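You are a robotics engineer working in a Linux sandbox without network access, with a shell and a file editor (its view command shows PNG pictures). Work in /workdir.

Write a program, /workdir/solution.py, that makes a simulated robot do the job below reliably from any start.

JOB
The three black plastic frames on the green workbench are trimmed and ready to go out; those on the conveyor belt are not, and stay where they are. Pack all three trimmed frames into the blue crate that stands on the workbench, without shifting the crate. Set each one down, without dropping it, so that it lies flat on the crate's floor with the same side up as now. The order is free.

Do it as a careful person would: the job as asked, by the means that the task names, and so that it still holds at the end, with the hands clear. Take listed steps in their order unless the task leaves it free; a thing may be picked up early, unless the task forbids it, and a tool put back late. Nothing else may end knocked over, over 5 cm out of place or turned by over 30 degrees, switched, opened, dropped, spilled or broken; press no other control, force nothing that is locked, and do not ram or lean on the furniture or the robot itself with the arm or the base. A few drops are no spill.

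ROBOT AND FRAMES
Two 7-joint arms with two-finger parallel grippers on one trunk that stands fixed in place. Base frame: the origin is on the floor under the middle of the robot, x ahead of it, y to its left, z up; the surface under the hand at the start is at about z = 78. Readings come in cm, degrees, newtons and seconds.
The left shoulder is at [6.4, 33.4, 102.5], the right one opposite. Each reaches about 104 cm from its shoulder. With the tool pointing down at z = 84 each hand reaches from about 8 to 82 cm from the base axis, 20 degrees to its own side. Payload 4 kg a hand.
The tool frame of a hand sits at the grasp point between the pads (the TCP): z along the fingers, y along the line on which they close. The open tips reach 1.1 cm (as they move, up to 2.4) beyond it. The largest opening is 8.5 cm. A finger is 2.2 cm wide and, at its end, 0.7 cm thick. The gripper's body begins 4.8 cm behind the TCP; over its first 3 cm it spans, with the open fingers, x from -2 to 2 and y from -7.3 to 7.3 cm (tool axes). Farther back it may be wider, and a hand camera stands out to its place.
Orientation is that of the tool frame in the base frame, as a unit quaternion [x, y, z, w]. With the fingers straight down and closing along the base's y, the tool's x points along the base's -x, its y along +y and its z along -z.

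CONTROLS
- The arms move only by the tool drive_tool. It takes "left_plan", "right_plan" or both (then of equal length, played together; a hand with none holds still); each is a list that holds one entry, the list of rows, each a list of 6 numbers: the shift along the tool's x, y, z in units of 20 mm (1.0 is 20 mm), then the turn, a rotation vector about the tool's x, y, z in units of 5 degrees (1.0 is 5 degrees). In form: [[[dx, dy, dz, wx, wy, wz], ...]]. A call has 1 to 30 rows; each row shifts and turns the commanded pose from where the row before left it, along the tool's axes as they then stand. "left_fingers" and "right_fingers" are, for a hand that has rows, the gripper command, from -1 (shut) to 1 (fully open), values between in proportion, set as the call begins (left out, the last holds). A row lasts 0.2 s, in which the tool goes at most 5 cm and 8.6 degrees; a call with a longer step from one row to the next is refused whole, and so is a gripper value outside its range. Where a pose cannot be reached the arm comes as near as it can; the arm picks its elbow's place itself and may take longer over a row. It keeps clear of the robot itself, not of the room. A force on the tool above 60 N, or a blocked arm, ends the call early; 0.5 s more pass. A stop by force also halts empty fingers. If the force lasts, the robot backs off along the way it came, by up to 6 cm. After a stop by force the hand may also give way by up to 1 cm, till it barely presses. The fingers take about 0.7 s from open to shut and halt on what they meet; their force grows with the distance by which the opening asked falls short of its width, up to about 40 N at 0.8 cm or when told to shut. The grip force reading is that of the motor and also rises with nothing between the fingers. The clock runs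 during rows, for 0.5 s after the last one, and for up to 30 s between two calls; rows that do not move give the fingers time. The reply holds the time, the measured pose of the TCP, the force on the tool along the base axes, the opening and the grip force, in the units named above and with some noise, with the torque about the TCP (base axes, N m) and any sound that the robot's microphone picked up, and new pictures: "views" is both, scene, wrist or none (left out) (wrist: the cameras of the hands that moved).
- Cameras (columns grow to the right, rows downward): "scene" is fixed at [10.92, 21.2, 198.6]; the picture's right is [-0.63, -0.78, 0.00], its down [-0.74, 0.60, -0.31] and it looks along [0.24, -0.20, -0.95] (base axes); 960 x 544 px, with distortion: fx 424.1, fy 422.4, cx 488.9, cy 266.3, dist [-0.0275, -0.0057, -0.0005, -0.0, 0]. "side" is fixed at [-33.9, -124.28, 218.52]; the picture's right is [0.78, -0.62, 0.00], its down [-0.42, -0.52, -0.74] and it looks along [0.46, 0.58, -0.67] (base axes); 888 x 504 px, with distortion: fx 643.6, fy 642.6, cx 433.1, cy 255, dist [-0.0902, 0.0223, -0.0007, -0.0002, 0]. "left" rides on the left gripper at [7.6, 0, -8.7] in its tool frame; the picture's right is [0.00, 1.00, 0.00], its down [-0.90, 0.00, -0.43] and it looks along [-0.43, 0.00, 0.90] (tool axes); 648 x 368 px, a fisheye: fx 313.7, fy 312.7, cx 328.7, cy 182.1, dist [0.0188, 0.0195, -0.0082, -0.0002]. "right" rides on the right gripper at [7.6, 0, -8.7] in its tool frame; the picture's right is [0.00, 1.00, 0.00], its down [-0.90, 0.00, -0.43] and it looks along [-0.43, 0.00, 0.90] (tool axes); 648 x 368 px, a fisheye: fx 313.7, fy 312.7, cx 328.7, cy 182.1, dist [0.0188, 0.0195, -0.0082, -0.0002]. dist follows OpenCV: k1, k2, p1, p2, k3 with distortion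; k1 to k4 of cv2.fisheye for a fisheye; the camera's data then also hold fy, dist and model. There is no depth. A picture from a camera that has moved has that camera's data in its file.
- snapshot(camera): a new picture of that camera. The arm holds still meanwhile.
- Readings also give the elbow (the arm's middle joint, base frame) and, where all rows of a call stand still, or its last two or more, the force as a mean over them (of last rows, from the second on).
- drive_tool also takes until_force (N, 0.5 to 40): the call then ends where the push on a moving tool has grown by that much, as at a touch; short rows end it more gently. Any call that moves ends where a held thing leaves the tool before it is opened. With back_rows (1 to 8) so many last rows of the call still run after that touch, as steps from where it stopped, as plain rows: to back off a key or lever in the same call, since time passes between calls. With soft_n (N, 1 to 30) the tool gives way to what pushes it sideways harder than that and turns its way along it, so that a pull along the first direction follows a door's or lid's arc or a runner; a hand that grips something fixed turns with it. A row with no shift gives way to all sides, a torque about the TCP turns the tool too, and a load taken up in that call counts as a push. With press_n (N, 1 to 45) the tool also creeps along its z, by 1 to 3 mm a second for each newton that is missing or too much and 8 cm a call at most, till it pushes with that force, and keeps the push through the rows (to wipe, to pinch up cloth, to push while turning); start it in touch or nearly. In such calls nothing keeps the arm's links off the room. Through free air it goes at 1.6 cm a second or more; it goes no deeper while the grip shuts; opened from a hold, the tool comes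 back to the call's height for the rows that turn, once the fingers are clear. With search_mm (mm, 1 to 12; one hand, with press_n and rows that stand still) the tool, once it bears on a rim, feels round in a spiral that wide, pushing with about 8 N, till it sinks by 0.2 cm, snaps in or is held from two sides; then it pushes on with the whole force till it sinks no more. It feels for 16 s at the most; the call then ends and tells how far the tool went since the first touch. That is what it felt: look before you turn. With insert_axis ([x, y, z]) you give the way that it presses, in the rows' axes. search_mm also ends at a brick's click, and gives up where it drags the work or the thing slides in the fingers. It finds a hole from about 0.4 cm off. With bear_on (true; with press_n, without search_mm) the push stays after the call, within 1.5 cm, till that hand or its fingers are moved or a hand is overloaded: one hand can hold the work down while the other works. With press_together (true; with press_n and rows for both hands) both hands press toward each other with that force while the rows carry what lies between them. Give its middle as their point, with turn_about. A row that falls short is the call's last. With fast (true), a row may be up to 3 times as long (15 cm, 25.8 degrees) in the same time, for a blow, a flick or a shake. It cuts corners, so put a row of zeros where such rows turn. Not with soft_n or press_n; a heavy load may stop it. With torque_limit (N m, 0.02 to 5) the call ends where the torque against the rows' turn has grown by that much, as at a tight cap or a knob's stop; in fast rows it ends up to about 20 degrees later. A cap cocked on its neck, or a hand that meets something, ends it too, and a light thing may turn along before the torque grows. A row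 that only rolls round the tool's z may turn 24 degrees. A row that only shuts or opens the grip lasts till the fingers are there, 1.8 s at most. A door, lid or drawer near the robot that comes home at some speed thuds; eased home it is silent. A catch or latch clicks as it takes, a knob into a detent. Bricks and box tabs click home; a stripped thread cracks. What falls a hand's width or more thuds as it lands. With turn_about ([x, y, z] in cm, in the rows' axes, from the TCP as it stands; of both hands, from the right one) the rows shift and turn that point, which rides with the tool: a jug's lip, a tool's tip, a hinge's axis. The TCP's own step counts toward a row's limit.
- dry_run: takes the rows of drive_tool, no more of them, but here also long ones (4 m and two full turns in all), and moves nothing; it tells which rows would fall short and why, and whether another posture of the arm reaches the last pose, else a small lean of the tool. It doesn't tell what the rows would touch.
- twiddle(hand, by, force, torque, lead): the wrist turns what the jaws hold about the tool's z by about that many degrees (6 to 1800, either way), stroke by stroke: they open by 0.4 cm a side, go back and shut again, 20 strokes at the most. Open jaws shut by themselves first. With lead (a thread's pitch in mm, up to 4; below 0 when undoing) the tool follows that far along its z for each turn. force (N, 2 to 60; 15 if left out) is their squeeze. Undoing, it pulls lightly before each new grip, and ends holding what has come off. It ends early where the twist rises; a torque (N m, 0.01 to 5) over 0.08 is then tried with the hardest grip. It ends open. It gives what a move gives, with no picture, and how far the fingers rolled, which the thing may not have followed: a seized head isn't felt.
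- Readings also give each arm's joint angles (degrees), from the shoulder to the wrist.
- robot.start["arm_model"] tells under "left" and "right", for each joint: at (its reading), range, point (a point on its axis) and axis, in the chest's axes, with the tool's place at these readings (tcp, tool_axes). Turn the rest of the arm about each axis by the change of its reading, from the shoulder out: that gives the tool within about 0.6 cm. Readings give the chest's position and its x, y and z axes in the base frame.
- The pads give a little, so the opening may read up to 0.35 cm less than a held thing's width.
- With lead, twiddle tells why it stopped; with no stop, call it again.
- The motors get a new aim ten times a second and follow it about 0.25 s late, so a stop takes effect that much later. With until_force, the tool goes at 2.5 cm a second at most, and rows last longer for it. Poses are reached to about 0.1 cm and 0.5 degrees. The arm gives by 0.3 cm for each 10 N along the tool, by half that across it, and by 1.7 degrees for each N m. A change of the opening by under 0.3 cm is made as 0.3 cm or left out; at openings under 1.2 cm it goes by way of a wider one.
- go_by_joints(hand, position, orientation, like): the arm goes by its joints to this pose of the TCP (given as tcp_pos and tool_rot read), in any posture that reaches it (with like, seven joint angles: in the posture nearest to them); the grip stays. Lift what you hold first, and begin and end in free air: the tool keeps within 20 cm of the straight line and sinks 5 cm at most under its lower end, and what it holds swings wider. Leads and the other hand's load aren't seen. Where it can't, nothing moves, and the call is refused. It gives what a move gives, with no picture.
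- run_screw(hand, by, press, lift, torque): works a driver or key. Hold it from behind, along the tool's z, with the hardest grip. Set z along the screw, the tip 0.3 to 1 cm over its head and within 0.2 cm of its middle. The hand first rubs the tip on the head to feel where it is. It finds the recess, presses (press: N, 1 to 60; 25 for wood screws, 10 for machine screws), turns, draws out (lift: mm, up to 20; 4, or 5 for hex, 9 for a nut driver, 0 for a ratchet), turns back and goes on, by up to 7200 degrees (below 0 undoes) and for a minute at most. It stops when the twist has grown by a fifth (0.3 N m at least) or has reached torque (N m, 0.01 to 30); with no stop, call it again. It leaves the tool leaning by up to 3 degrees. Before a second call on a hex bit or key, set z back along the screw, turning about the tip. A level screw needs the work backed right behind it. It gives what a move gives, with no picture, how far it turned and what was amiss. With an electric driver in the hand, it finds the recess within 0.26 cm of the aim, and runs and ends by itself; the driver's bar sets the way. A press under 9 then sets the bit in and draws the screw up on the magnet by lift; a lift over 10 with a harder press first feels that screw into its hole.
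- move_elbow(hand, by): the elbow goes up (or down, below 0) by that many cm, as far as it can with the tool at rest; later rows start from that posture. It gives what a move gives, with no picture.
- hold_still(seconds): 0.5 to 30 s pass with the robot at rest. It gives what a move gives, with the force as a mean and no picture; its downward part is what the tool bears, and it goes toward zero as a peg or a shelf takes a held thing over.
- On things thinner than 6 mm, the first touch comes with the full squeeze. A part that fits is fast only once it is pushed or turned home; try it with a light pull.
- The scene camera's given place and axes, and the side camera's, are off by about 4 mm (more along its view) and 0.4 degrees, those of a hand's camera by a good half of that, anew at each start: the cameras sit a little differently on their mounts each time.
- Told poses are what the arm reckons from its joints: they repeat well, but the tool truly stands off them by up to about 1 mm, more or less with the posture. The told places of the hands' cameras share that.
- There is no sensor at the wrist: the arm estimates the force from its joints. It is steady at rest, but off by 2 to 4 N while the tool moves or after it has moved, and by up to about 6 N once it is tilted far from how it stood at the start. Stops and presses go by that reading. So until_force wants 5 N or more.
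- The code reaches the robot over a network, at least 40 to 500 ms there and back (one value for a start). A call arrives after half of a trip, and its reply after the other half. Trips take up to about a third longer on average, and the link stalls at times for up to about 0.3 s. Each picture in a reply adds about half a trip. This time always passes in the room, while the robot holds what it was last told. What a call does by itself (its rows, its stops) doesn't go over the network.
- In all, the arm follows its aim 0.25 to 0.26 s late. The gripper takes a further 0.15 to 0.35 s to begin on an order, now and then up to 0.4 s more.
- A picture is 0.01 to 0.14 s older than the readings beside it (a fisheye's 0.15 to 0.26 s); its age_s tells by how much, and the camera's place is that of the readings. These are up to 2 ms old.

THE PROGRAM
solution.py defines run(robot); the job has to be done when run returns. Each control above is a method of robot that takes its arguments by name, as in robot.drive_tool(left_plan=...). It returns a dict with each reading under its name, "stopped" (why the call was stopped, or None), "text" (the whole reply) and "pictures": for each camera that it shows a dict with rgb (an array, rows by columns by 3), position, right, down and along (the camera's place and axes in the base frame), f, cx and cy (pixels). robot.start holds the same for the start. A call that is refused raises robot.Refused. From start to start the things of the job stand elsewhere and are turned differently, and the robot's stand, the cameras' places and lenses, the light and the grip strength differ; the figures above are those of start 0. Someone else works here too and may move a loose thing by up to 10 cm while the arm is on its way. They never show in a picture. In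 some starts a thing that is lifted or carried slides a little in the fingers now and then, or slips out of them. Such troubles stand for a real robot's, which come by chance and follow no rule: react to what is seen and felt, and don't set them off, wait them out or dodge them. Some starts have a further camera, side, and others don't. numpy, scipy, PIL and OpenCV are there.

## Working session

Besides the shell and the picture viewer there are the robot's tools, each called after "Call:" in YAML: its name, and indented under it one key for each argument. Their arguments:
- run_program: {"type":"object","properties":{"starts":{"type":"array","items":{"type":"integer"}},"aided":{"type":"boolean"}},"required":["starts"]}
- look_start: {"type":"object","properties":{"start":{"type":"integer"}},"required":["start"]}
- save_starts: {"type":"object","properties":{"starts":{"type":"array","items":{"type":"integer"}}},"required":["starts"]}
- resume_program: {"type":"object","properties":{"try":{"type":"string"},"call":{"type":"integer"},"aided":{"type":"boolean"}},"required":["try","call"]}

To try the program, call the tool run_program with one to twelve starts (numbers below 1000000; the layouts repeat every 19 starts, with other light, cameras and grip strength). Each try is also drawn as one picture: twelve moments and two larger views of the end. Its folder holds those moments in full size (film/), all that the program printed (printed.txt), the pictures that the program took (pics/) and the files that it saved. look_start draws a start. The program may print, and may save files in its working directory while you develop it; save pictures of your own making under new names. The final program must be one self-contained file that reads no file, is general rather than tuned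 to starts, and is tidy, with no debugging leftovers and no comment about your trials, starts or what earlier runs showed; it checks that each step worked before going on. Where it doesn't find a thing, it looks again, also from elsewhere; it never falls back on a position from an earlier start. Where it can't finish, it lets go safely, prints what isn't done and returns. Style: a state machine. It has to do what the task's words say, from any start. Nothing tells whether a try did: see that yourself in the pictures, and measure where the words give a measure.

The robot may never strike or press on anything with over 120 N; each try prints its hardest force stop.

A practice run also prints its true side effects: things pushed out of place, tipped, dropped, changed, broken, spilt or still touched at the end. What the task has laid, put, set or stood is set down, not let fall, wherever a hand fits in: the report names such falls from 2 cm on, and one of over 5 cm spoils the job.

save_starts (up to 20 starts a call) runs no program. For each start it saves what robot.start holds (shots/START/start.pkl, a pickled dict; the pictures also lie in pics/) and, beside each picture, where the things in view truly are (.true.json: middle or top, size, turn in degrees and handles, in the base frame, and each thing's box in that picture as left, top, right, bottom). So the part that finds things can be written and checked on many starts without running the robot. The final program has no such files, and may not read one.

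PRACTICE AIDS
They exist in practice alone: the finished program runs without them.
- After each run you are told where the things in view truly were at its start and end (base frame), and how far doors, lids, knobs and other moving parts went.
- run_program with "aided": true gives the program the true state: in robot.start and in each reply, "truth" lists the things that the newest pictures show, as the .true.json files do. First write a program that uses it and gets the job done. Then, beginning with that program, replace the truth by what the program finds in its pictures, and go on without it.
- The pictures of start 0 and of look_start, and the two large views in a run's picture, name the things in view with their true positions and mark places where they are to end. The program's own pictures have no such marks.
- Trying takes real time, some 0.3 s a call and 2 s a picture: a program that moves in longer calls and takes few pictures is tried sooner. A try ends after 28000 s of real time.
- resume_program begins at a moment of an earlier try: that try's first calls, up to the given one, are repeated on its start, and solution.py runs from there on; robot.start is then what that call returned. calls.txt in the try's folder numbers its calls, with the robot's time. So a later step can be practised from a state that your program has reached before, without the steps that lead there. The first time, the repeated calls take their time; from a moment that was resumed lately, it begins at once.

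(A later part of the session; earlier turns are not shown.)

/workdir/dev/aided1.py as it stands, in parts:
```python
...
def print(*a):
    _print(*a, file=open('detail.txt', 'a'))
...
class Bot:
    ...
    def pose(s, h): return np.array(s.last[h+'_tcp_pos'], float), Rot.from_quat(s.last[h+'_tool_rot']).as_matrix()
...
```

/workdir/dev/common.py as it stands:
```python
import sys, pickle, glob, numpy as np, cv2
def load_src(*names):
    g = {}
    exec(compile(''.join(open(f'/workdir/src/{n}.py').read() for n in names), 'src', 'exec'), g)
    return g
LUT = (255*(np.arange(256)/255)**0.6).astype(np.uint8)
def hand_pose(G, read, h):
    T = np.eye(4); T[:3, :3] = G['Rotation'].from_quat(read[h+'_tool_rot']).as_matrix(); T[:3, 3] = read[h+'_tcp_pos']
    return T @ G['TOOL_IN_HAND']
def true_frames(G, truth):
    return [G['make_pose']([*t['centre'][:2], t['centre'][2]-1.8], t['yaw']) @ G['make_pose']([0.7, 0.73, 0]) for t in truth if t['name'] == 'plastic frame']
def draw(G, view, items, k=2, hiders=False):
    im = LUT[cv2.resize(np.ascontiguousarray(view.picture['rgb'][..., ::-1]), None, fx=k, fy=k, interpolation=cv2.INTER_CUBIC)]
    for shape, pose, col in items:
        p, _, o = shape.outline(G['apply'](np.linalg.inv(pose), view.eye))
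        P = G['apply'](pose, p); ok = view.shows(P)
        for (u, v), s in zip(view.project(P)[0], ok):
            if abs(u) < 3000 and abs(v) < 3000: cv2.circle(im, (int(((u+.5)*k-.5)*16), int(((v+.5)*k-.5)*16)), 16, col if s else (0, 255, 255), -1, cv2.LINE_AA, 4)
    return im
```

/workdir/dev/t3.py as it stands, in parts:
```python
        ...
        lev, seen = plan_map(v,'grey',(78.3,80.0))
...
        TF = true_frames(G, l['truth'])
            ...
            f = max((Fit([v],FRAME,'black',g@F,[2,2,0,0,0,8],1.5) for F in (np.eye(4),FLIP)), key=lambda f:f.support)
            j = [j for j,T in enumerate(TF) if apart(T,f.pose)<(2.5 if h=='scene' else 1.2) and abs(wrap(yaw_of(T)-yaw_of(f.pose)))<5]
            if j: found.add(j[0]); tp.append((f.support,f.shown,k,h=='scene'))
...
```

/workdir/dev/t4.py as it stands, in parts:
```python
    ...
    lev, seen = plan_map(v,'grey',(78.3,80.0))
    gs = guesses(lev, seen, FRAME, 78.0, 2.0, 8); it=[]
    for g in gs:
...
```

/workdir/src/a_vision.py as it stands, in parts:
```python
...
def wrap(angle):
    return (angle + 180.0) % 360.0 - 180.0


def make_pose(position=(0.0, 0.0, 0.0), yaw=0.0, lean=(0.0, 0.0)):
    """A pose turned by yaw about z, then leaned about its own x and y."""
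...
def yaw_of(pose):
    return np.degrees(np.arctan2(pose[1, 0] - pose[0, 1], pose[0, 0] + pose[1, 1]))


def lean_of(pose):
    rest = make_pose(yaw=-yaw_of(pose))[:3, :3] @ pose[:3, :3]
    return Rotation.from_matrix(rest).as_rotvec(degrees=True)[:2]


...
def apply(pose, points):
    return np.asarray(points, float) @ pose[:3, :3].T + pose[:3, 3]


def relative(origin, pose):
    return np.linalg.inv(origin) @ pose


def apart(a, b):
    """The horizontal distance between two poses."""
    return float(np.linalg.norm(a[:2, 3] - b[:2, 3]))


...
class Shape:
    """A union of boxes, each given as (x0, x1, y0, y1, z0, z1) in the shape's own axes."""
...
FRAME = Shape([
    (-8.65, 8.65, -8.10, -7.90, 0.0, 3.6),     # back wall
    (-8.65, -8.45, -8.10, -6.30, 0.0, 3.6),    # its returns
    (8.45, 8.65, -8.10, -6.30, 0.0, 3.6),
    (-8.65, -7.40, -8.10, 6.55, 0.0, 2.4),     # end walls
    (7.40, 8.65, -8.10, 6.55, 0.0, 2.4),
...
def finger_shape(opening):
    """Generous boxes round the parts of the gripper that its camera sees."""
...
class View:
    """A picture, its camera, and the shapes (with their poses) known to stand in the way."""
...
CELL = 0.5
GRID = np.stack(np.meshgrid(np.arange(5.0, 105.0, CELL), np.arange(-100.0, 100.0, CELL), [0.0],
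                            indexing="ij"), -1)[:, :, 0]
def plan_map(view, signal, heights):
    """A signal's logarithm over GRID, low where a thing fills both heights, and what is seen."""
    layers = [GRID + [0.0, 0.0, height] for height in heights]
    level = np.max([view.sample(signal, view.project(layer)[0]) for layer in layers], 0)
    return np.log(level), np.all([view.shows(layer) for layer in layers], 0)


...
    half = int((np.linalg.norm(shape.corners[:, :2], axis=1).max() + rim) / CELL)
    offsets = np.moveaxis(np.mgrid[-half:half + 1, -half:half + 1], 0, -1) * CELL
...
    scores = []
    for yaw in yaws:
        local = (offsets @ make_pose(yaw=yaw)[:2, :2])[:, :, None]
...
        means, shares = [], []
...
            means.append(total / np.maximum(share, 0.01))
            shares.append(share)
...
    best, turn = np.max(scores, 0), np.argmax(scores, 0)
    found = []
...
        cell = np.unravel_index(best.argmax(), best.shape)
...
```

View /workdir/dev/m1.png

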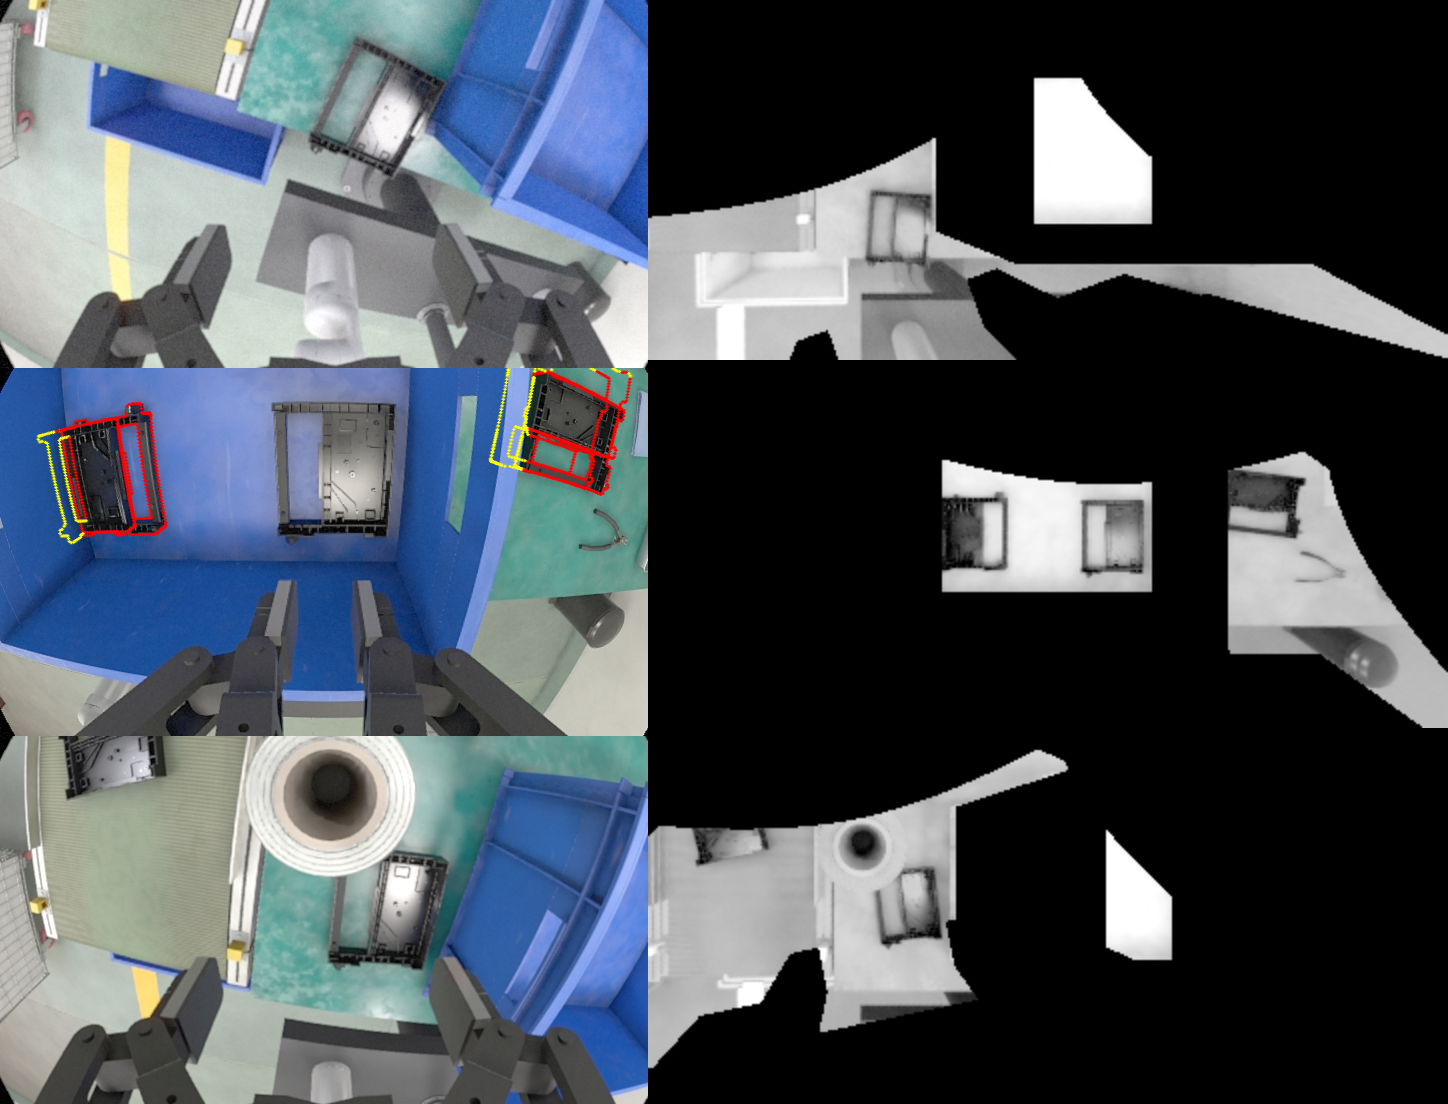

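View /workdir/dev/m2.png

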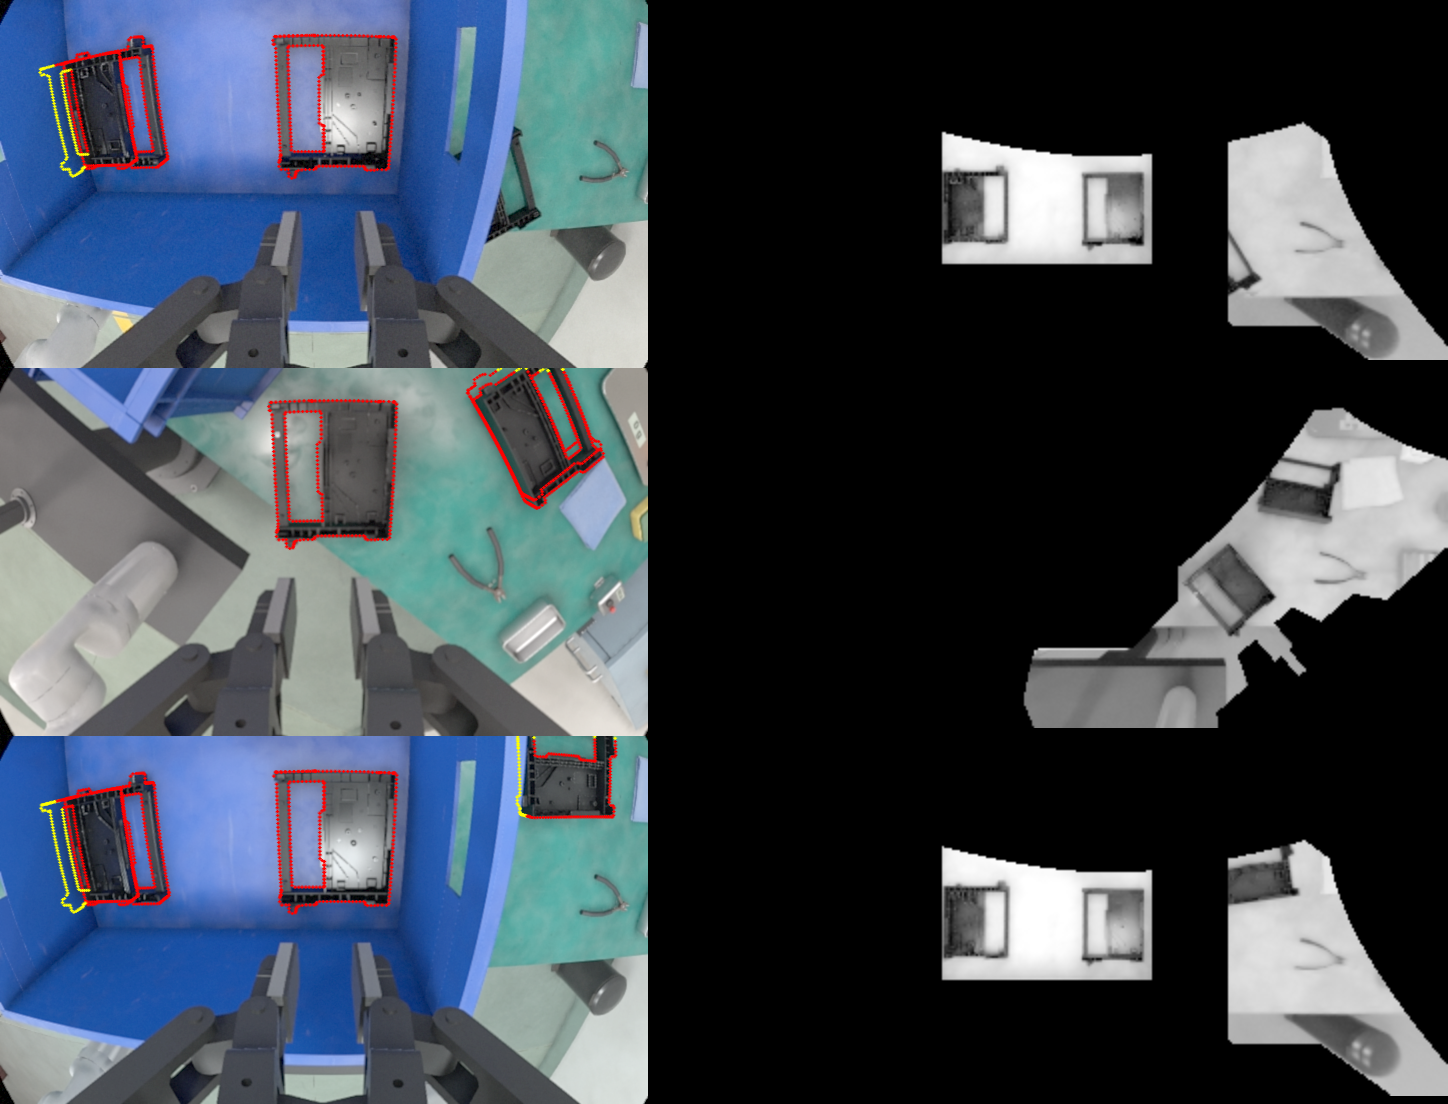

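```bash
cd /workdir; python - <<'EOF'
p='src/a_vision.py'; s=open(p).read()
old=s[s.index("def guesses("):]
new='''def guesses(level, seen, shape, rim, count):
    """The places and yaws at which a shape's walls stand out most from a rim round the shape."""
    half = int((np.linalg.norm(shape.corners[:, :2], axis=1).max() + rim) / CELL)
    offsets = np.moveaxis(np.mgrid[-half:half + 1, -half:half + 1], 0, -1) * CELL
    images = (level * seen).astype(np.float32), seen.astype(np.float32)
    yaws = np.arange(-180.0, 180.0, 7.5)
    scores = []
    for yaw in yaws:
        local = (offsets @ make_pose(yaw=yaw)[:2, :2])[:, :, None]
        beyond = np.maximum(shape.low[:, :2] - local, local - shape.high[:, :2]).max(3)
        walls = beyond[:, :, shape.high[:, 2] > 1.0].min(2) < 0.2
        around = (beyond.min(2) > 0.5) & (beyond.min(2) < rim)
        means, shares = [], []
        for part in (walls, around):
            total, share = (cv2.filter2D(image, -1, (part / part.sum()).astype(np.float32),
                                         borderType=cv2.BORDER_CONSTANT) for image in images)
            means.append(total / np.maximum(share, 0.01))
            shares.append(share)
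        scores.append((means[1] - means[0]) * np.clip(2.0 * np.minimum(*shares) - 0.6, 0.0, 1.0))
    best, turn = np.max(scores, 0), np.argmax(scores, 0)
    found = []
    while len(found) < count and best.max() > 0.15:
        cell = np.unravel_index(best.argmax(), best.shape)
        found.append((GRID[cell][:2], yaws[turn[cell]]))
        best[np.linalg.norm(GRID - GRID[cell], axis=2) < 8.0] = 0.0
    return found
'''
s=s.replace(old,new); open(p,'w').write(s)
p='dev/t3.py'; s=open(p).read()
s=s.replace("gs = guesses(lev, seen, FRAME, 78.0, 2.0, 8)","gs = [make_pose([*xy,78],y) for xy,y in guesses(lev, seen, FRAME, 2.0, 8)]")
s=s.replace("apart(T,f.pose)<1.2","apart(T,f.pose)<(2.5 if h=='scene' else 1.2)")
open(p,'w').write(s)
EOF
cd dev; python t3.py
```

```text
miss _start8 0 scene [52. 36.] 0.55 0.92 [6.5]
242 1 1.444532381608182
tp support pct [0.52 0.67 0.7  0.75 0.88] [0.67 0.7  0.74 0.8  0.9 ] rank [144  71  40   5   1   0   1]
(0.72, 0.43, 6, 'start11', 4, 'survey', [23.0, -38.0], 13)
(0.68, 0.47, 4, 'start10', 24, 'check', [49.0, 26.0], 10)
(0.66, 0.65, 4, '_start5', 34, 'check', [53.0, -23.0], 7)
(0.66, 0.6, 5, '_start2', 34, 'check', [44.0, 30.0], 9)
(0.65, 0.67, 4, '_start2', 25, 'hover', [12.0, -39.0], 20)
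(0.64, 0.47, 5, '_start2', 24, 'check', [44.0, 31.0], 10)
(0.63, 0.47, 3, '_start5', 24, 'check', [54.0, 26.0], 10)
(0.62, 0.66, 5, '_start7', 34, 'check', [43.0, -23.0], 7)
(0.62, 0.61, 3, '_start7', 35, 'end', [42.0, -23.0], 7)
(0.61, 0.68, 3, '_start2', 4, 'survey', [27.0, -48.0], 5)
(0.6, 0.69, 4, '_start2', 35, 'end', [43.0, 27.0], 6)
(0.6, 0.65, 7, '_start8', 34, 'check', [53.0, -28.0], 7)
(0.58, 0.61, 3, 'start10', 14, 'check', [48.0, 24.0], 8)
(0.57, 0.48, 5, '_start6', 24, 'check', [53.0, 21.0], 10)
(0.56, 0.57, 3, '_start2', 14, 'check', [43.0, 29.0], 8)
(0.55, 1.0, 3, '_start5', 35, 'end', [53.0, 7.0], 8)
(0.55, 0.56, 2, '_start6', 14, 'check', [54.0, 19.0], 8)
(0.54, 0.64, 4, 'start10', 38, 'end', [49.0, 22.0], 6)
(0.52, 1.0, 3, '_start9', 40, 'end', [48.0, -8.0], 8)
(0.52, 0.84, 6, '_start8', 0, 'scene', [52.0, 42.0], 7)
(0.52, 0.49, 7, 'start10', 14, 'check', [31.0, 17.0], 17)
(0.52, 0.47, 3, '_start7', 24, 'check', [43.0, 26.0], 10)
(0.51, 1.0, 5, '_start9', 40, 'end', [48.0, 11.0], 6)
(0.51, 1.0, 3, '_start4', 35, 'end', [54.0, 5.0], 7)
(0.51, 0.72, 3, '_start0', 4, 'survey', [65.0, -65.0], 8)
belt
(0.99, 0.58, 2, 'start10', 5, 'hover', [66.0, 84.0], 52)
(0.98, 0.99, 3, '_start6', 0, 'scene', [71.0, 82.0], 48)
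(0.98, 0.99, 2, '_start6', 35, 'end', [71.0, 82.0], 73)
(0.94, 1.0, 1, '_start2', 35, 'end', [61.0, 87.0], 69)
(0.93, 1.0, 0, '_start2', 0, 'scene', [61.0, 87.0], 49)
(0.92, 1.0, 2, '_start8', 35, 'end', [72.0, 81.0], 71)
```

```bash
cd /workdir/dev; cat > t5.py <<'EOF'
from common import *
import json, time
G = load_src('a_vision'); globals().update(G)
ims=[]
for s in range(19):
    st = pickle.load(open(f'/workdir/shots/{s}/start.pkl','rb'))
    tj = json.load(open(glob.glob(f'/workdir/shots/{s}/**/*scene*.true.json', recursive=True)[0]))
    tj = tj if isinstance(tj,list) else [v for v in tj.values() if isinstance(v,list)][0]
    cr = [t for t in tj if t['name']=='blue crate'][0]; cr = cr.get('top', cr.get('centre'))
    out=[]
    for cam in ('scene','side'):
        if cam not in st['pictures']: continue
        v = View(st['pictures'][cam])
        lev, seen = plan_map(v,'blue',(79,102))
        gs = guesses(lev, seen, CRATE, 5.0, 1)
        if not gs: out.append(None); continue
        g = make_pose([*gs[0][0],78], gs[0][1])
        f = Fit([v],CRATE,'blue',g,[3,3,0,0,0,8],3)
        out.append((cam,(gs[0][0]-cr[:2]).tolist(),float(gs[0][1]),(f.pose[:2,3]-cr[:2]).round(1).tolist(),round(float(wrap(2*yaw_of(f.pose))/2),1),round(f.support,2)))
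    print(s,out)
for run in sorted(glob.glob('/workdir/runs/00[89]_*')):
    L = pickle.load(open(run+'/log.pkl', 'rb'))
    cr = [t for l in L for t in l['truth'] if t['name']=='blue crate'][0]; cr = cr.get('top', cr.get('centre'))
    CP = make_pose([cr[0]+1,cr[1]-1,78],2)
    mk=lambda l: View(l['pic'], hiders=[(finger_shape(l['read'][l['cam']+'_finger_gap']), hand_pose(G,l['read'],l['cam']))])
    out=[]
    for sel in ([l for l in L if l['tag']=='survey'],*[[l] for l in L if l['tag']=='check']):
        vs=[mk(l) for l in sel]
        f = Fit(vs,CRATE,'blue',CP,[3,3,0,0,0,5],3)
        out.append(((f.pose[:2,3]-cr[:2]).round(1).tolist(),round(float(yaw_of(f.pose)),1),round(f.support,2),round(f.shown,2)))
        if run.endswith('start3'): ims+=[draw(G,v,[(CRATE,make_pose([*cr[:2],78]),(0,0,255))],k=1) for v in vs]
    print(run[-7:],out)
cv2.imwrite('m1.png', np.vstack([np.hstack(ims[i:i+3]) for i in (0,3)]))
EOF
python t5.py
```

```text
0 [('scene', [1.0, -0.5], 0.0, [0.6, -0.3], 0.2, 0.79), ('side', [0.5, 0.5], 0.0, [0.7, 0.5], -0.5, 0.57)]
1 [('scene', [0.5, 0.5], 0.0, [0.2, 0.2], -0.1, 0.64), ('side', [-0.5, 1.0], 0.0, [-0.6, 0.5], 0.1, 0.75)]
2 [('scene', [-0.5, -1.0], 0.0, [-0.3, -1.1], -0.1, 0.8), ('side', [-1.0, 0.5], 0.0, [-0.8, 0.2], 0.2, 0.56)]
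3 [('scene', [0.0, -0.5], 0.0, [0.1, -0.6], 0.0, 0.96), ('side', [-0.5, 0.0], 0.0, [-0.1, -0.4], -0.1, 0.68)]
4 [('scene', [0.5, 0.0], 0.0, [0.5, 0.5], 0.2, 0.91), ('side', [0.0, 0.0], 0.0, [0.3, 0.1], -0.2, 0.68)]
5 [('scene', [0.0, 0.5], 0.0, [0.0, 0.2], 0.0, 0.91), ('side', [-0.5, -1.0], 0.0, [0.0, -0.3], -0.3, 0.62)]
6 [('scene', [0.0, 1.5], 0.0, [0.2, 1.4], 0.3, 0.87), ('side', [2.0, 22.0], -37.5, [4.1, 27.7], -28.0, 0.16)]
7 [('scene', [-1.0, 0.5], 0.0, [-0.6, 0.6], 0.4, 0.65), ('side', [-1.0, 0.5], 0.0, [-0.9, 0.3], 0.0, 0.72)]
8 [('scene', [0.5, 1.0], 0.0, [0.4, 0.3], -0.1, 0.52), ('side', [-1.0, 0.0], 0.0, [-0.4, 0.1], -0.1, 0.59)]
9 [('scene', [0.0, -1.0], 0.0, [-0.0, -0.4], -0.1, 0.67), ('side', [0.5, 0.5], 0.0, [0.4, 0.0], -0.0, 0.53)]
10 [('scene', [0.5, -1.0], 0.0, [0.0, -1.1], -0.2, 0.89), ('side', [0.5, 0.5], 0.0, [0.5, 0.2], 0.3, 0.56)]
11 [('scene', [0.0, -1.0], 0.0, [0.0, -0.8], -0.0, 0.81), ('side', [-9.0, 0.5], 0.0, [-10.1, 0.2], 0.0, 0.43)]
12 [('scene', [0.5, 0.5], 0.0, [0.5, 0.5], 0.1, 0.93), ('side', [0.0, -1.0], 0.0, [0.2, -0.5], -0.1, 0.77)]
13 [('scene', [1.0, -1.0], 0.0, [0.8, -0.7], -0.1, 0.82), ('side', [-1.5, 0.5], 0.0, [-2.0, 0.4], -0.0, 0.5)]
14 [('scene', [0.5, 0.0], 0.0, [0.3, 0.4], 0.2, 0.88), ('side', [-1.0, 1.5], 0.0, [-0.9, 1.3], -0.0, 0.62)]
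15 [('scene', [0.0, 0.0], 0.0, [-0.2, -0.2], -0.2, 0.73), ('side', [-0.5, 0.0], 0.0, [-0.5, -0.4], 0.5, 0.67)]
16 [('scene', [0.0, -0.5], 0.0, [-0.4, -0.1], 0.2, 0.88), ('side', [-0.5, 0.0], 0.0, [-0.2, -0.1], 0.2, 0.71)]
17 [('scene', [1.0, 0.0], 0.0, [1.0, 0.2], 0.1, 0.76), ('side', [-0.5, 1.0], 0.0, [-0.2, 0.4], 0.1, 0.8)]
18 [('scene', [-0.5, 0.5], 0.0, [-0.8, 0.4], -0.3, 0.9), ('side', [-0.5, -0.5], 0.0, [-0.1, -0.2], -0.2, 0.83)]
_start0 [([-0.3, 0.2], -0.4, 0.56, 0.34), ([-0.1, 0.1], -0.1, 0.96, 0.13), ([1.7, 0.3], 0.1, 1.0, 0.15), ([5.0, -1.8], -1.2, 0.48, 0.17)]
_start6 [([-0.0, 0.4], -0.3, 0.41, 0.34), ([0.2, 0.1], -0.0, 0.96, 0.14), ([0.4, 0.5], 0.4, 1.0, 0.16), ([-0.6, 0.2], 0.4, 0.86, 0.15)]
_start1 [([-0.2, 0.5], 0.0, 0.61, 0.27), ([-0.0, 0.5], -0.1, 0.96, 0.13), ([1.3, 0.3], 0.1, 1.0, 0.15), ([-2.8, -0.7], -0.5, 0.23, 0.16)]
start10 [([-0.1, 0.0], 0.5, 0.53, 0.27), ([-0.1, -0.0], -0.3, 0.92, 0.14), ([2.2, 0.4], -0.5, 1.0, 0.16), ([6.7, -0.6], -0.7, 0.47, 0.17)]
start11 [([0.1, 0.2], -0.3, 0.54, 0.34), ([0.4, -0.2], 0.1, 0.96, 0.12), ([1.8, 0.2], -0.2, 1.0, 0.15), ([4.4, 0.2], 0.2, 0.9, 0.15)]
_start2 [([0.3, 0.1], 0.7, 0.47, 0.32), ([0.3, -0.2], 0.4, 0.96, 0.14), ([2.1, 0.1], -0.1, 1.0, 0.15), ([3.2, 0.5], 1.5, 0.93, 0.15)]
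_start3 [([-0.0, 0.8], 0.3, 0.39, 0.27), ([0.4, -0.3], 0.2, 0.96, 0.12), ([1.2, 0.1], -0.2, 1.0, 0.16), ([1.7, 0.8], 4.3, 0.59, 0.15)]
_start4 [([-0.1, 0.1], -0.1, 0.43, 0.34), ([-0.2, 0.2], 0.1, 0.96, 0.13), ([0.3, 0.1], 0.6, 1.0, 0.15), ([-0.2, 0.0], 0.4, 1.0, 0.16)]
_start5 [([0.4, 0.4], -0.6, 0.16, 0.34), ([-0.2, 0.1], -0.3, 0.96, 0.13), ([1.8, 0.3], -0.7, 1.0, 0.16), ([6.4, -0.0], -1.0, 0.71, 0.16)]
_start7 [([-0.1, 0.3], 0.1, 0.83, 0.34), ([-0.2, 0.5], -0.0, 0.96, 0.14), ([2.1, 0.4], 0.5, 1.0, 0.17), ([6.0, 0.4], 1.3, 0.29, 0.16)]
_start8 [([0.3, 0.4], -0.1, 0.56, 0.34), ([0.6, 0.0], 0.1, 0.94, 0.13), ([2.1, 0.6], -0.1, 1.0, 0.16), ([3.2, 0.1], 0.2, 0.79, 0.15)]
_start9 [([-0.1, 0.5], 0.3, 0.67, 0.27), ([0.2, 0.4], -0.1, 0.96, 0.13), ([2.0, 0.5], 0.2, 1.0, 0.16), ([2.7, 0.2], -0.8, 0.87, 0.16)]
```

View /workdir/dev/m1.png

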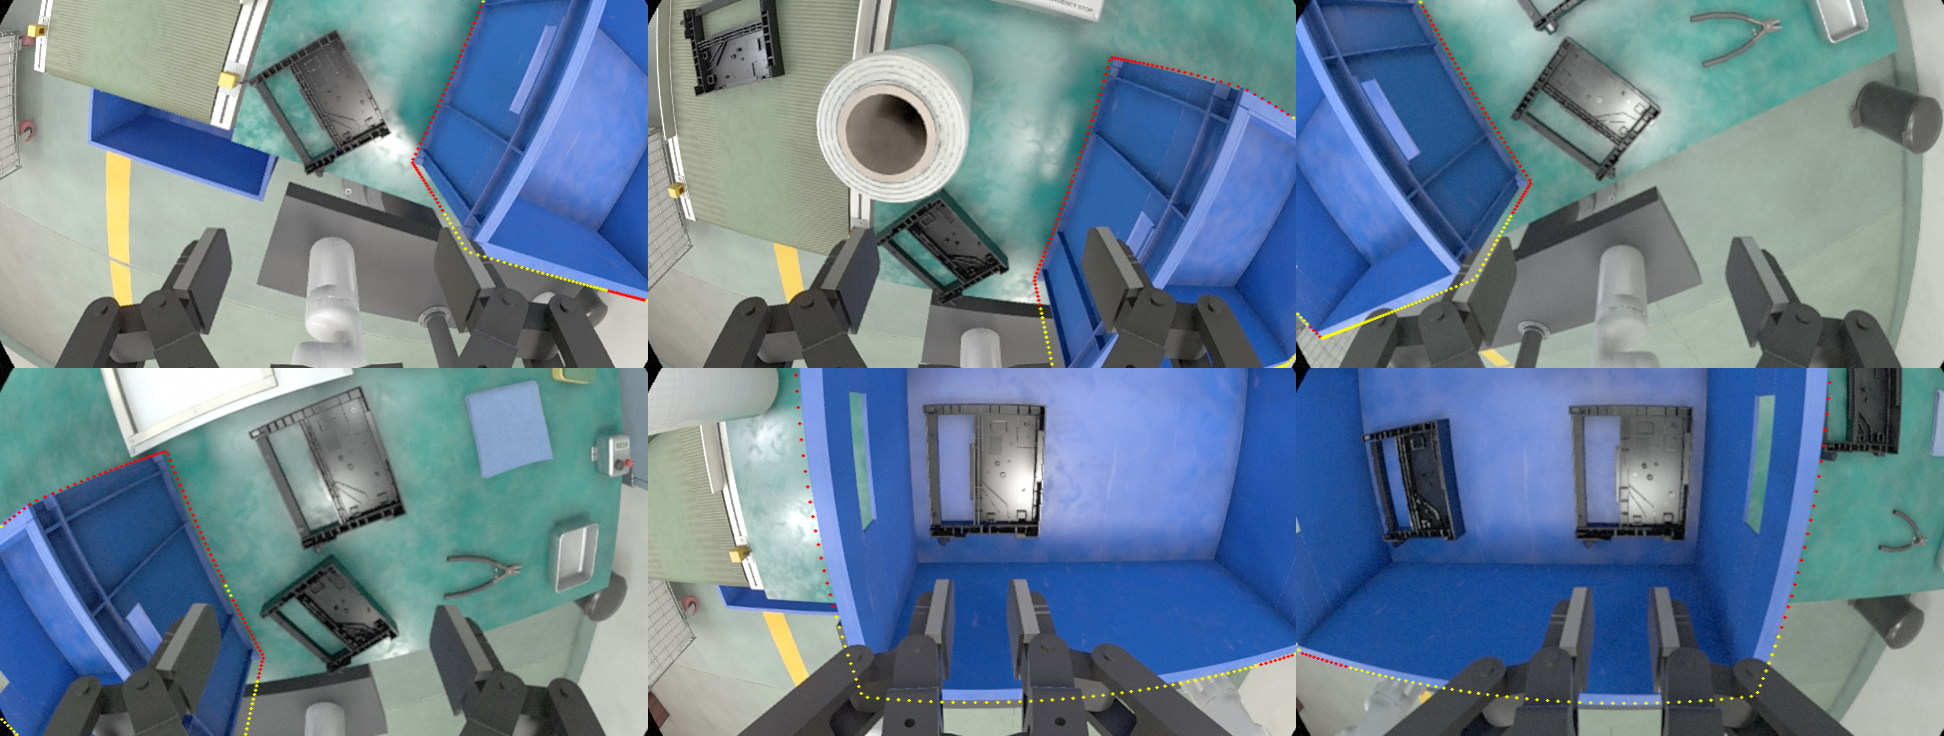

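```bash
cd /workdir/dev; cat > t6.py <<'EOF'
from common import *
import json
G = load_src('a_vision'); globals().update(G)
SH={'left':np.array([6.2,33.4]),'right':np.array([6.2,-33.4])}
for s in range(19):
    st = pickle.load(open(f'/workdir/shots/{s}/start.pkl','rb')); T=[]
    for fn in glob.glob(f'/workdir/shots/{s}/**/*.true.json', recursive=True):
        tj = json.load(open(fn)); tj = tj if isinstance(tj,list) else [v for v in tj.values() if isinstance(v,list)][0]
        for t in tj:
            c=t.get('centre',t.get('top'))
            if c and not any(u['name']==t['name'] and np.allclose(u.get('centre',u.get('top')),c,atol=.3) for u in T): T.append(t)
    cr=[t for t in T if t['name']=='blue crate'][0]; cr=np.array(cr.get('top',cr.get('centre')))
    roll=[np.array(t['centre'][:2]) for t in T if 'roll' in t['name']]
    out=[]
    for F in true_frames(G,T):
        h='left' if F[1,3]>0 else 'right'; g=apply(F,[.3,0,0])[:2]
        cl=[]
        for sg in (1,-1):
            tip=apply(F,[[.3+sg*10,y,0] for y in (-1.3,1.3)])[:,:2]
            d=(np.abs(tip-cr[:2])-CRATE_OUTER).max(1).min()
            if roll: d=min(d,np.linalg.norm(tip-roll[0],axis=1).min()-5)
            cl.append(round(float(d),1))
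        out.append('(%.0f,%.0f,%4.0f r%.1f %s)'%(*g,yaw_of(F),np.linalg.norm(g-SH[h]),cl))
    print(s,cr[:2],*out)
    print('     start',np.round(st['left_tcp_pos']),np.round(st['left_joint angles']),np.round(st['right_tcp_pos']),np.round(st['right_joint angles']))
print([ (j['range']) for j in st['arm_model']['left']['joints']] if 'joints' in st['arm_model']['left'] else st['arm_model']['left'])
EOF
python t6.py
```

```text
0 [57.  0.] (66,-57,  -5 r64.6 [28.5, 26.8]) (40,-42, 158 r34.6 [9.4, 16.8]) (39,44,   9 r34.2 [16.3, 13.1])
     start [ 38.   2. 105.] [ 42.  19.  -3.  83.   1.  78. 135.] [ 46. -43. 106.] [  26.   18.   56.   89.  -15.   81. -150.]
1 [52.  0.] (60,-54,  66 r57.4 [16.8, 35.1]) (35,-48,-167 r32.9 [21.4, 16.9]) (43,49,  18 r39.8 [23.3, 17.1])
     start [ 38.   1. 106.] [ 47.  20.   2.  81.  -1.  80. 136.] [ 51. -39. 100.] [  36.   37.   75.   89.  -36.   82. -139.]
2 [47.  5.] (56,-37,  99 r49.7 [3.9, 23.7]) (31,-45, -51 r27.4 [28.6, 13.0]) (36,45, 168 r31.8 [12.8, 8.6])
     start [ 45.   7. 109.] [ 22.  23. -18.  71.   7.  87. 141.] [ 40. -22. 110.] [-38.  19. -76.  88.  18.  87. 142.]
3 [52.  0.] (62,-49,   6 r58.1 [19.1, 21.2]) (38,-43,  24 r33.6 [9.6, 17.7]) (36,47,  49 r32.3 [25.3, 10.2])
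     start [ 54.   7. 110.] [ 20.  35. -21.  50.  12.  96. 144.] [ 51. -42. 107.] [  27.   28.   63.   80.  -25.   87. -146.]
4 [57. -5.] (64,-47,-151 r59.8 [17.5, 7.8]) (37,-54, 120 r37.3 [11.4, 28.7]) (41,41,  89 r36.0 [27.5, 7.5])
     start [ 45.   8. 105.] [ 17.  24. -24.  78.  10.  80. 139.] [ 56. -50.  99.] [   2.   35.   40.   73.  -22.   79. -144.]
5 [57.  0.] (60,-53,  83 r57.3 [15.1, 35.0]) (44,-48, -90 r40.4 [30.3, 10.3]) (47,45, 106 r42.6 [26.2, 7.0])
     start [ 46.   6. 100.] [ 20.  27. -22.  82.  11.  73. 137.] [ 45. -43. 106.] [  26.   18.   57.   90.  -15.   81. -148.]
6 [57. -5.] (64,-46,  14 r59.4 [9.8, 14.6]) (39,-50,  95 r36.3 [6.6, 26.5]) (43,42, -93 r38.2 [9.3, 29.3])
     start [ 46.   6. 110.] [ 23.  24. -19.  67.   8.  90. 140.] [ 42. -35. 109.] [116. -37.  77.  94.  36.  95. 141.]
7 [47.  0.] (54,-42, -78 r48.3 [23.5, 4.0]) (29,-43,-149 r24.9 [19.1, 8.8]) (42,44,-103 r37.5 [6.3, 7.7])
     start [ 53.  10. 100.] [  9.  36. -32.  71.  18.  78. 140.] [ 41. -35. 110.] [114. -36.  75.  92.  35.  97. 143.]
8 [57. -5.] (65,-64,-101 r66.5 [40.4, 20.8]) (39,-45,  41 r35.1 [4.9, 18.0]) (52,36,   7 r46.3 [12.5, 10.0])
     start [ 54.  -1. 109.] [ 32.  42.  -7.  36.   5. 101. 143.] [ 43. -34. 110.] [119. -34.  80.  90.  34.  96. 143.]
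9 [52.  0.] (63,-44,-118 r57.4 [24.0, 6.4]) (39,-44,  21 r34.1 [11.5, 18.6]) (43,46,  11 r39.2 [18.9, 15.1])
     start [ 45.  11. 109.] [ 14.  20. -22.  76.   7.  86. 144.] [ 45. -37. 106.] [  48.   24.   78.   91.  -24.   84. -148.]
10 [52.  0.] (62,-52, -82 r58.7 [34.2, 14.4]) (39,-42,  34 r33.8 [7.5, 18.6]) (38,40, 161 r32.1 [14.2, 7.7])
     start [ 37.   3. 102.] [ 39.  19.  -5.  89.   2.  72. 135.] [ 45. -44. 109.] [  27.   17.   59.   85.  -14.   86. -148.]
11 [57.  0.] (63,-55, 142 r60.6 [20.1, 32.4]) (36,-41,  86 r30.4 [2.7, 22.6]) (38,38,  -4 r32.4 [8.2, 9.6])
     start [ 46.   4. 101.] [ 24.  29. -20.  78.  10.  75. 136.] [ 46. -42. 104.] [  24.   19.   51.   92.  -15.   76. -151.]
12 [52.  0.] (61,-52,  76 r57.8 [14.1, 33.5]) (40,-50, -74 r37.7 [31.6, 12.4]) (41,43,  48 r36.1 [21.9, 7.0])
     start [ 45.   7. 102.] [ 17.  26. -26.  80.  11.  77. 137.] [ 55. -51.  99.] [   1.   34.   38.   74.  -21.   78. -143.]
13 [52.  0.] (65,-45, -83 r59.5 [26.8, 6.9]) (40,-43,-118 r34.7 [22.9, 5.3]) (37,44,   5 r32.4 [15.1, 13.3])
     start [ 46.   4. 100.] [ 31.  28.  -8.  79.   4.  73. 141.] [ 44. -32. 108.] [-50.  33. -88.  88.  33.  91. 143.]
14 [52.  0.] (64,-41, -87 r58.0 [22.8, 2.8]) (33,-43, 112 r28.0 [5.2, 23.7]) (47,50,  93 r43.8 [13.0, 12.0])
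     start [ 52.  16. 101.] [ -2.  31. -37.  78.  19.  77. 144.] [ 47. -27. 107.] [-37.  33. -78.  84.  32.  88. 141.]
15 [47.  0.] (57,-54, -96 r54.8 [36.1, 16.2]) (32,-47, -46 r29.0 [25.5, 11.1]) (30,52,   8 r29.8 [23.7, 20.9])
     start [ 38.   2. 103.] [ 27.  21. -24.  86.   9.  74. 128.] [ 51. -37. 104.] [  30.   25.   54.   85.  -20.   80. -155.]
16 [52.  0.] (64,-44,  -2 r58.5 [15.0, 14.3]) (38,-46, -42 r34.0 [23.3, 9.9]) (33,49,-107 r30.9 [10.6, 29.7])
     start [ 54.   6. 109.] [ 22.  35. -16.  50.   9.  96. 145.] [ 42. -35. 108.] [116. -39.  76.  95.  38.  95. 139.]
17 [57. -5.] (66,-53, -90 r62.8 [30.3, 10.3]) (45,-52,-119 r42.6 [26.7, 9.3]) (46,41,-145 r40.7 [11.3, 22.8])
     start [ 45.   8. 108.] [ 20.  23. -20.  73.   8.  86. 141.] [ 47. -41. 101.] [  25.   22.   52.   94.  -18.   74. -150.]
18 [57.  0.] (66,-42, -81 r60.4 [23.7, 4.0]) (40,-43,-154 r35.1 [18.6, 9.8]) (43,39, 166 r36.9 [12.1, 7.3])
     start [ 45.   9. 109.] [ 16.  22. -23.  74.   8.  86. 142.] [ 48. -38. 101.] [  34.   25.   61.   93.  -22.   75. -150.]
{'at': [16.17, 21.58, -23.1, 73.79, 8.29, 86.27, 141.69], 'range': [[-175.0, 175.0], [-126.0, 126.0], [-175.0, 175.0], [2.0, 145.0], [-175.0, 175.0], [-117.0, 117.0], [-175.0, 175.0]], 'point': [[6.0, 33.0, -12.84], [6.15, 33.52, 0.0], [13.76, 31.97, 19.56], [20.8, 29.32, 39.22], [36.73, 15.92, 37.95], [45.01, 9.34, 37.26], [44.99, 9.33, 20.51]], 'axis': [[0.0, 0.0, -1.0], [0.2786, 0.9604, 0.0], [0.3533, -0.1025, 0.9299], [0.6066, 0.7818, -0.1443], [0.7825, -0.6192, -0.0652], [0.6205, 0.7842, -0.0004], [-0.0004, -0.0002, -1.0]], 'slides': [False, False, False, False, False, False, False], 'tcp': [44.99, 9.32, 6.31], 'tool_axes': [[-1.0, 0.0008, 0.0004], [0.0008, 1.0, -0.0002], [-0.0004, -0.0002, -1.0]]}
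```

```bash
cd /workdir/dev; cat > t7.py <<'EOF'
from common import *
G = load_src('a_vision'); globals().update(G)
mounts=pickle.load(open('mounts.pkl','rb'))
print({tuple(np.round(pickle.load(open(f'/workdir/shots/{s}/start.pkl','rb'))['chest position'],1)) for s in range(19)})
CR2 = Shape([(-20,20,-28,28,20,25),(-19.5,19.5,-27.5,27.5,0,20)],spacing=1.0)
res=[]
for run in sorted(glob.glob('/workdir/runs/00[89]_*')):
    L = pickle.load(open(run+'/log.pkl', 'rb'))
    cr = [t for l in L for t in l['truth'] if t['name']=='blue crate'][0]; cr = cr.get('top', cr.get('centre'))
    mk=lambda l,sh=(0,0,0): View(l['pic'], sh, hiders=[(finger_shape(l['read'][l['cam']+'_finger_gap']), hand_pose(G,l['read'],l['cam']))])
    vs=[mk(l) for l in L if l['tag']=='survey']; out=[]
    for C in (CRATE,CR2):
        f = Fit(vs,C,'blue',make_pose([cr[0]+1,cr[1]-1,78],2),[3,3,0,0,0,5],3)
        out.append(((f.pose[:2,3]-cr[:2]).round(1).tolist(),round(float(yaw_of(f.pose)),1),round(f.support,2)))
    f0 = Fit([View(L[0]['pic'])],CR2,'blue',make_pose([*cr[:2],78]),[3,3,0,0,0,5],3); out.append(round(f0.support,2))
    for l in L:
        if l['tag']=='over' and l['cam']=='scene':
            f = Fit([View(l['pic'])],CR2,'blue',f0.pose,[3,3,0,0,0,5],3); out.append((round(apart(f.pose,f0.pose),1),round(f.support,2)))
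    print(run[-7:],*out)
    for l in L:
        if l['tag'] in ('lift','top','over','low') and l['cam']!='scene' and l['read'][l['cam']+'_finger_gap']>.5:
            H=hand_pose(G,l['read'],l['cam']); T=min(true_frames(G,l['truth']),key=lambda T:apart(T,H))
            v=mk(l,H[:3,:3]@mounts[run,l['cam']][:3])
            for pitch in (0,8,-8):
                g=T@make_pose([0,0,2.85])@make_pose([.3,0,0],0,(0,pitch))@make_pose([0,0,-2.85])
                f=Fit([v],FRAME,'black',g,[1.5,.3,.7,2,10,2],1.0); D=relative(T,f.pose)
                res.append([pitch,*D[:3,3],yaw_of(D),*lean_of(D),f.support,f.shown])
res=np.array(res)
for p in (0,8,-8):
    r=res[res[:,0]==p,1:]; print(p,len(r),'mean',r.mean(0).round(2),'sd',r.std(0).round(2),'max',np.abs(r).max(0).round(2),'minsup',r[:,6].min().round(2))
EOF
python t7.py
```

```text
{(np.float64(-0.0), np.float64(-0.0), np.float64(102.5))}
_start0 ([-0.3, 0.2], -0.4, 0.56) ([-0.1, 0.1], 0.4, 0.53) 0.89 (0.2, 0.61) (0.1, 0.78) (0.3, 0.54)
_start6 ([-0.0, 0.4], -0.3, 0.41) ([0.1, 0.2], -0.2, 0.81) 1.0 (0.0, 0.91) (0.0, 0.89) (0.0, 0.95)
_start1 ([-0.2, 0.5], 0.0, 0.61) ([0.2, 0.6], -0.1, 0.65) 0.8 (0.1, 0.67) (0.2, 0.61) (0.1, 0.62)
start10 ([-0.1, 0.0], 0.5, 0.53) ([0.3, 0.2], 0.6, 0.5) 0.97 (0.1, 0.83) (0.0, 0.93) (0.0, 0.95)
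start11 ([0.1, 0.2], -0.3, 0.54) ([0.2, 0.0], 0.3, 0.55) 0.9 (0.1, 0.9) (0.1, 0.91) (0.0, 0.94)
_start2 ([0.3, 0.1], 0.7, 0.47) ([0.7, 0.2], 0.1, 0.63) 1.0 (0.0, 0.9) (0.1, 0.92) (0.1, 0.9)
_start3 ([-0.0, 0.8], 0.3, 0.39) ([0.4, 0.3], 0.0, 0.82) 0.99 (0.0, 0.84) (0.0, 0.92) (0.0, 0.94)
_start4 ([-0.1, 0.1], -0.1, 0.43) ([0.0, -0.1], -0.2, 0.71) 1.0 (0.0, 0.91) (0.0, 0.89) (0.0, 0.83)
_start5 ([0.4, 0.4], -0.6, 0.16) ([0.0, 0.2], 0.7, 0.47) 1.0 (0.0, 0.91) (0.0, 0.89) (0.0, 0.94)
_start7 ([-0.1, 0.3], 0.1, 0.83) ([0.4, 0.6], -0.0, 0.63) 0.54 (0.1, 0.62) (0.2, 0.55) (0.1, 0.55)
_start8 ([0.3, 0.4], -0.1, 0.56) ([0.4, 0.4], 0.2, 0.48) 0.64 (0.0, 0.61) (0.1, 0.76) (0.1, 0.78)
_start9 ([-0.1, 0.5], 0.3, 0.67) ([0.3, 0.6], 0.3, 0.32) 0.59 (0.1, 0.62) (0.0, 0.63) (0.1, 0.58)
0 144 mean [-0.02 -0.   -0.1  -0.06  0.5   0.02  0.93  0.43] sd [0.1  0.08 0.09 0.41 0.42 0.49 0.04 0.05] max [0.28 0.22 0.28 1.08 1.47 1.49 0.99 0.5 ] minsup 0.77
8 144 mean [-0.03 -0.   -0.09 -0.06  0.51  0.4   0.93  0.43] sd [0.1  0.08 0.09 0.39 0.43 0.51 0.04 0.05] max [0.29 0.21 0.31 1.07 1.45 2.09 0.99 0.51] minsup 0.79
-8 144 mean [ 0.    0.   -0.11 -0.06  0.5  -0.44  0.92  0.44] sd [0.1  0.08 0.09 0.42 0.4  0.8  0.05 0.05] max [0.28 0.22 0.41 1.05 1.42 6.68 0.99 0.59] minsup 0.78
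```

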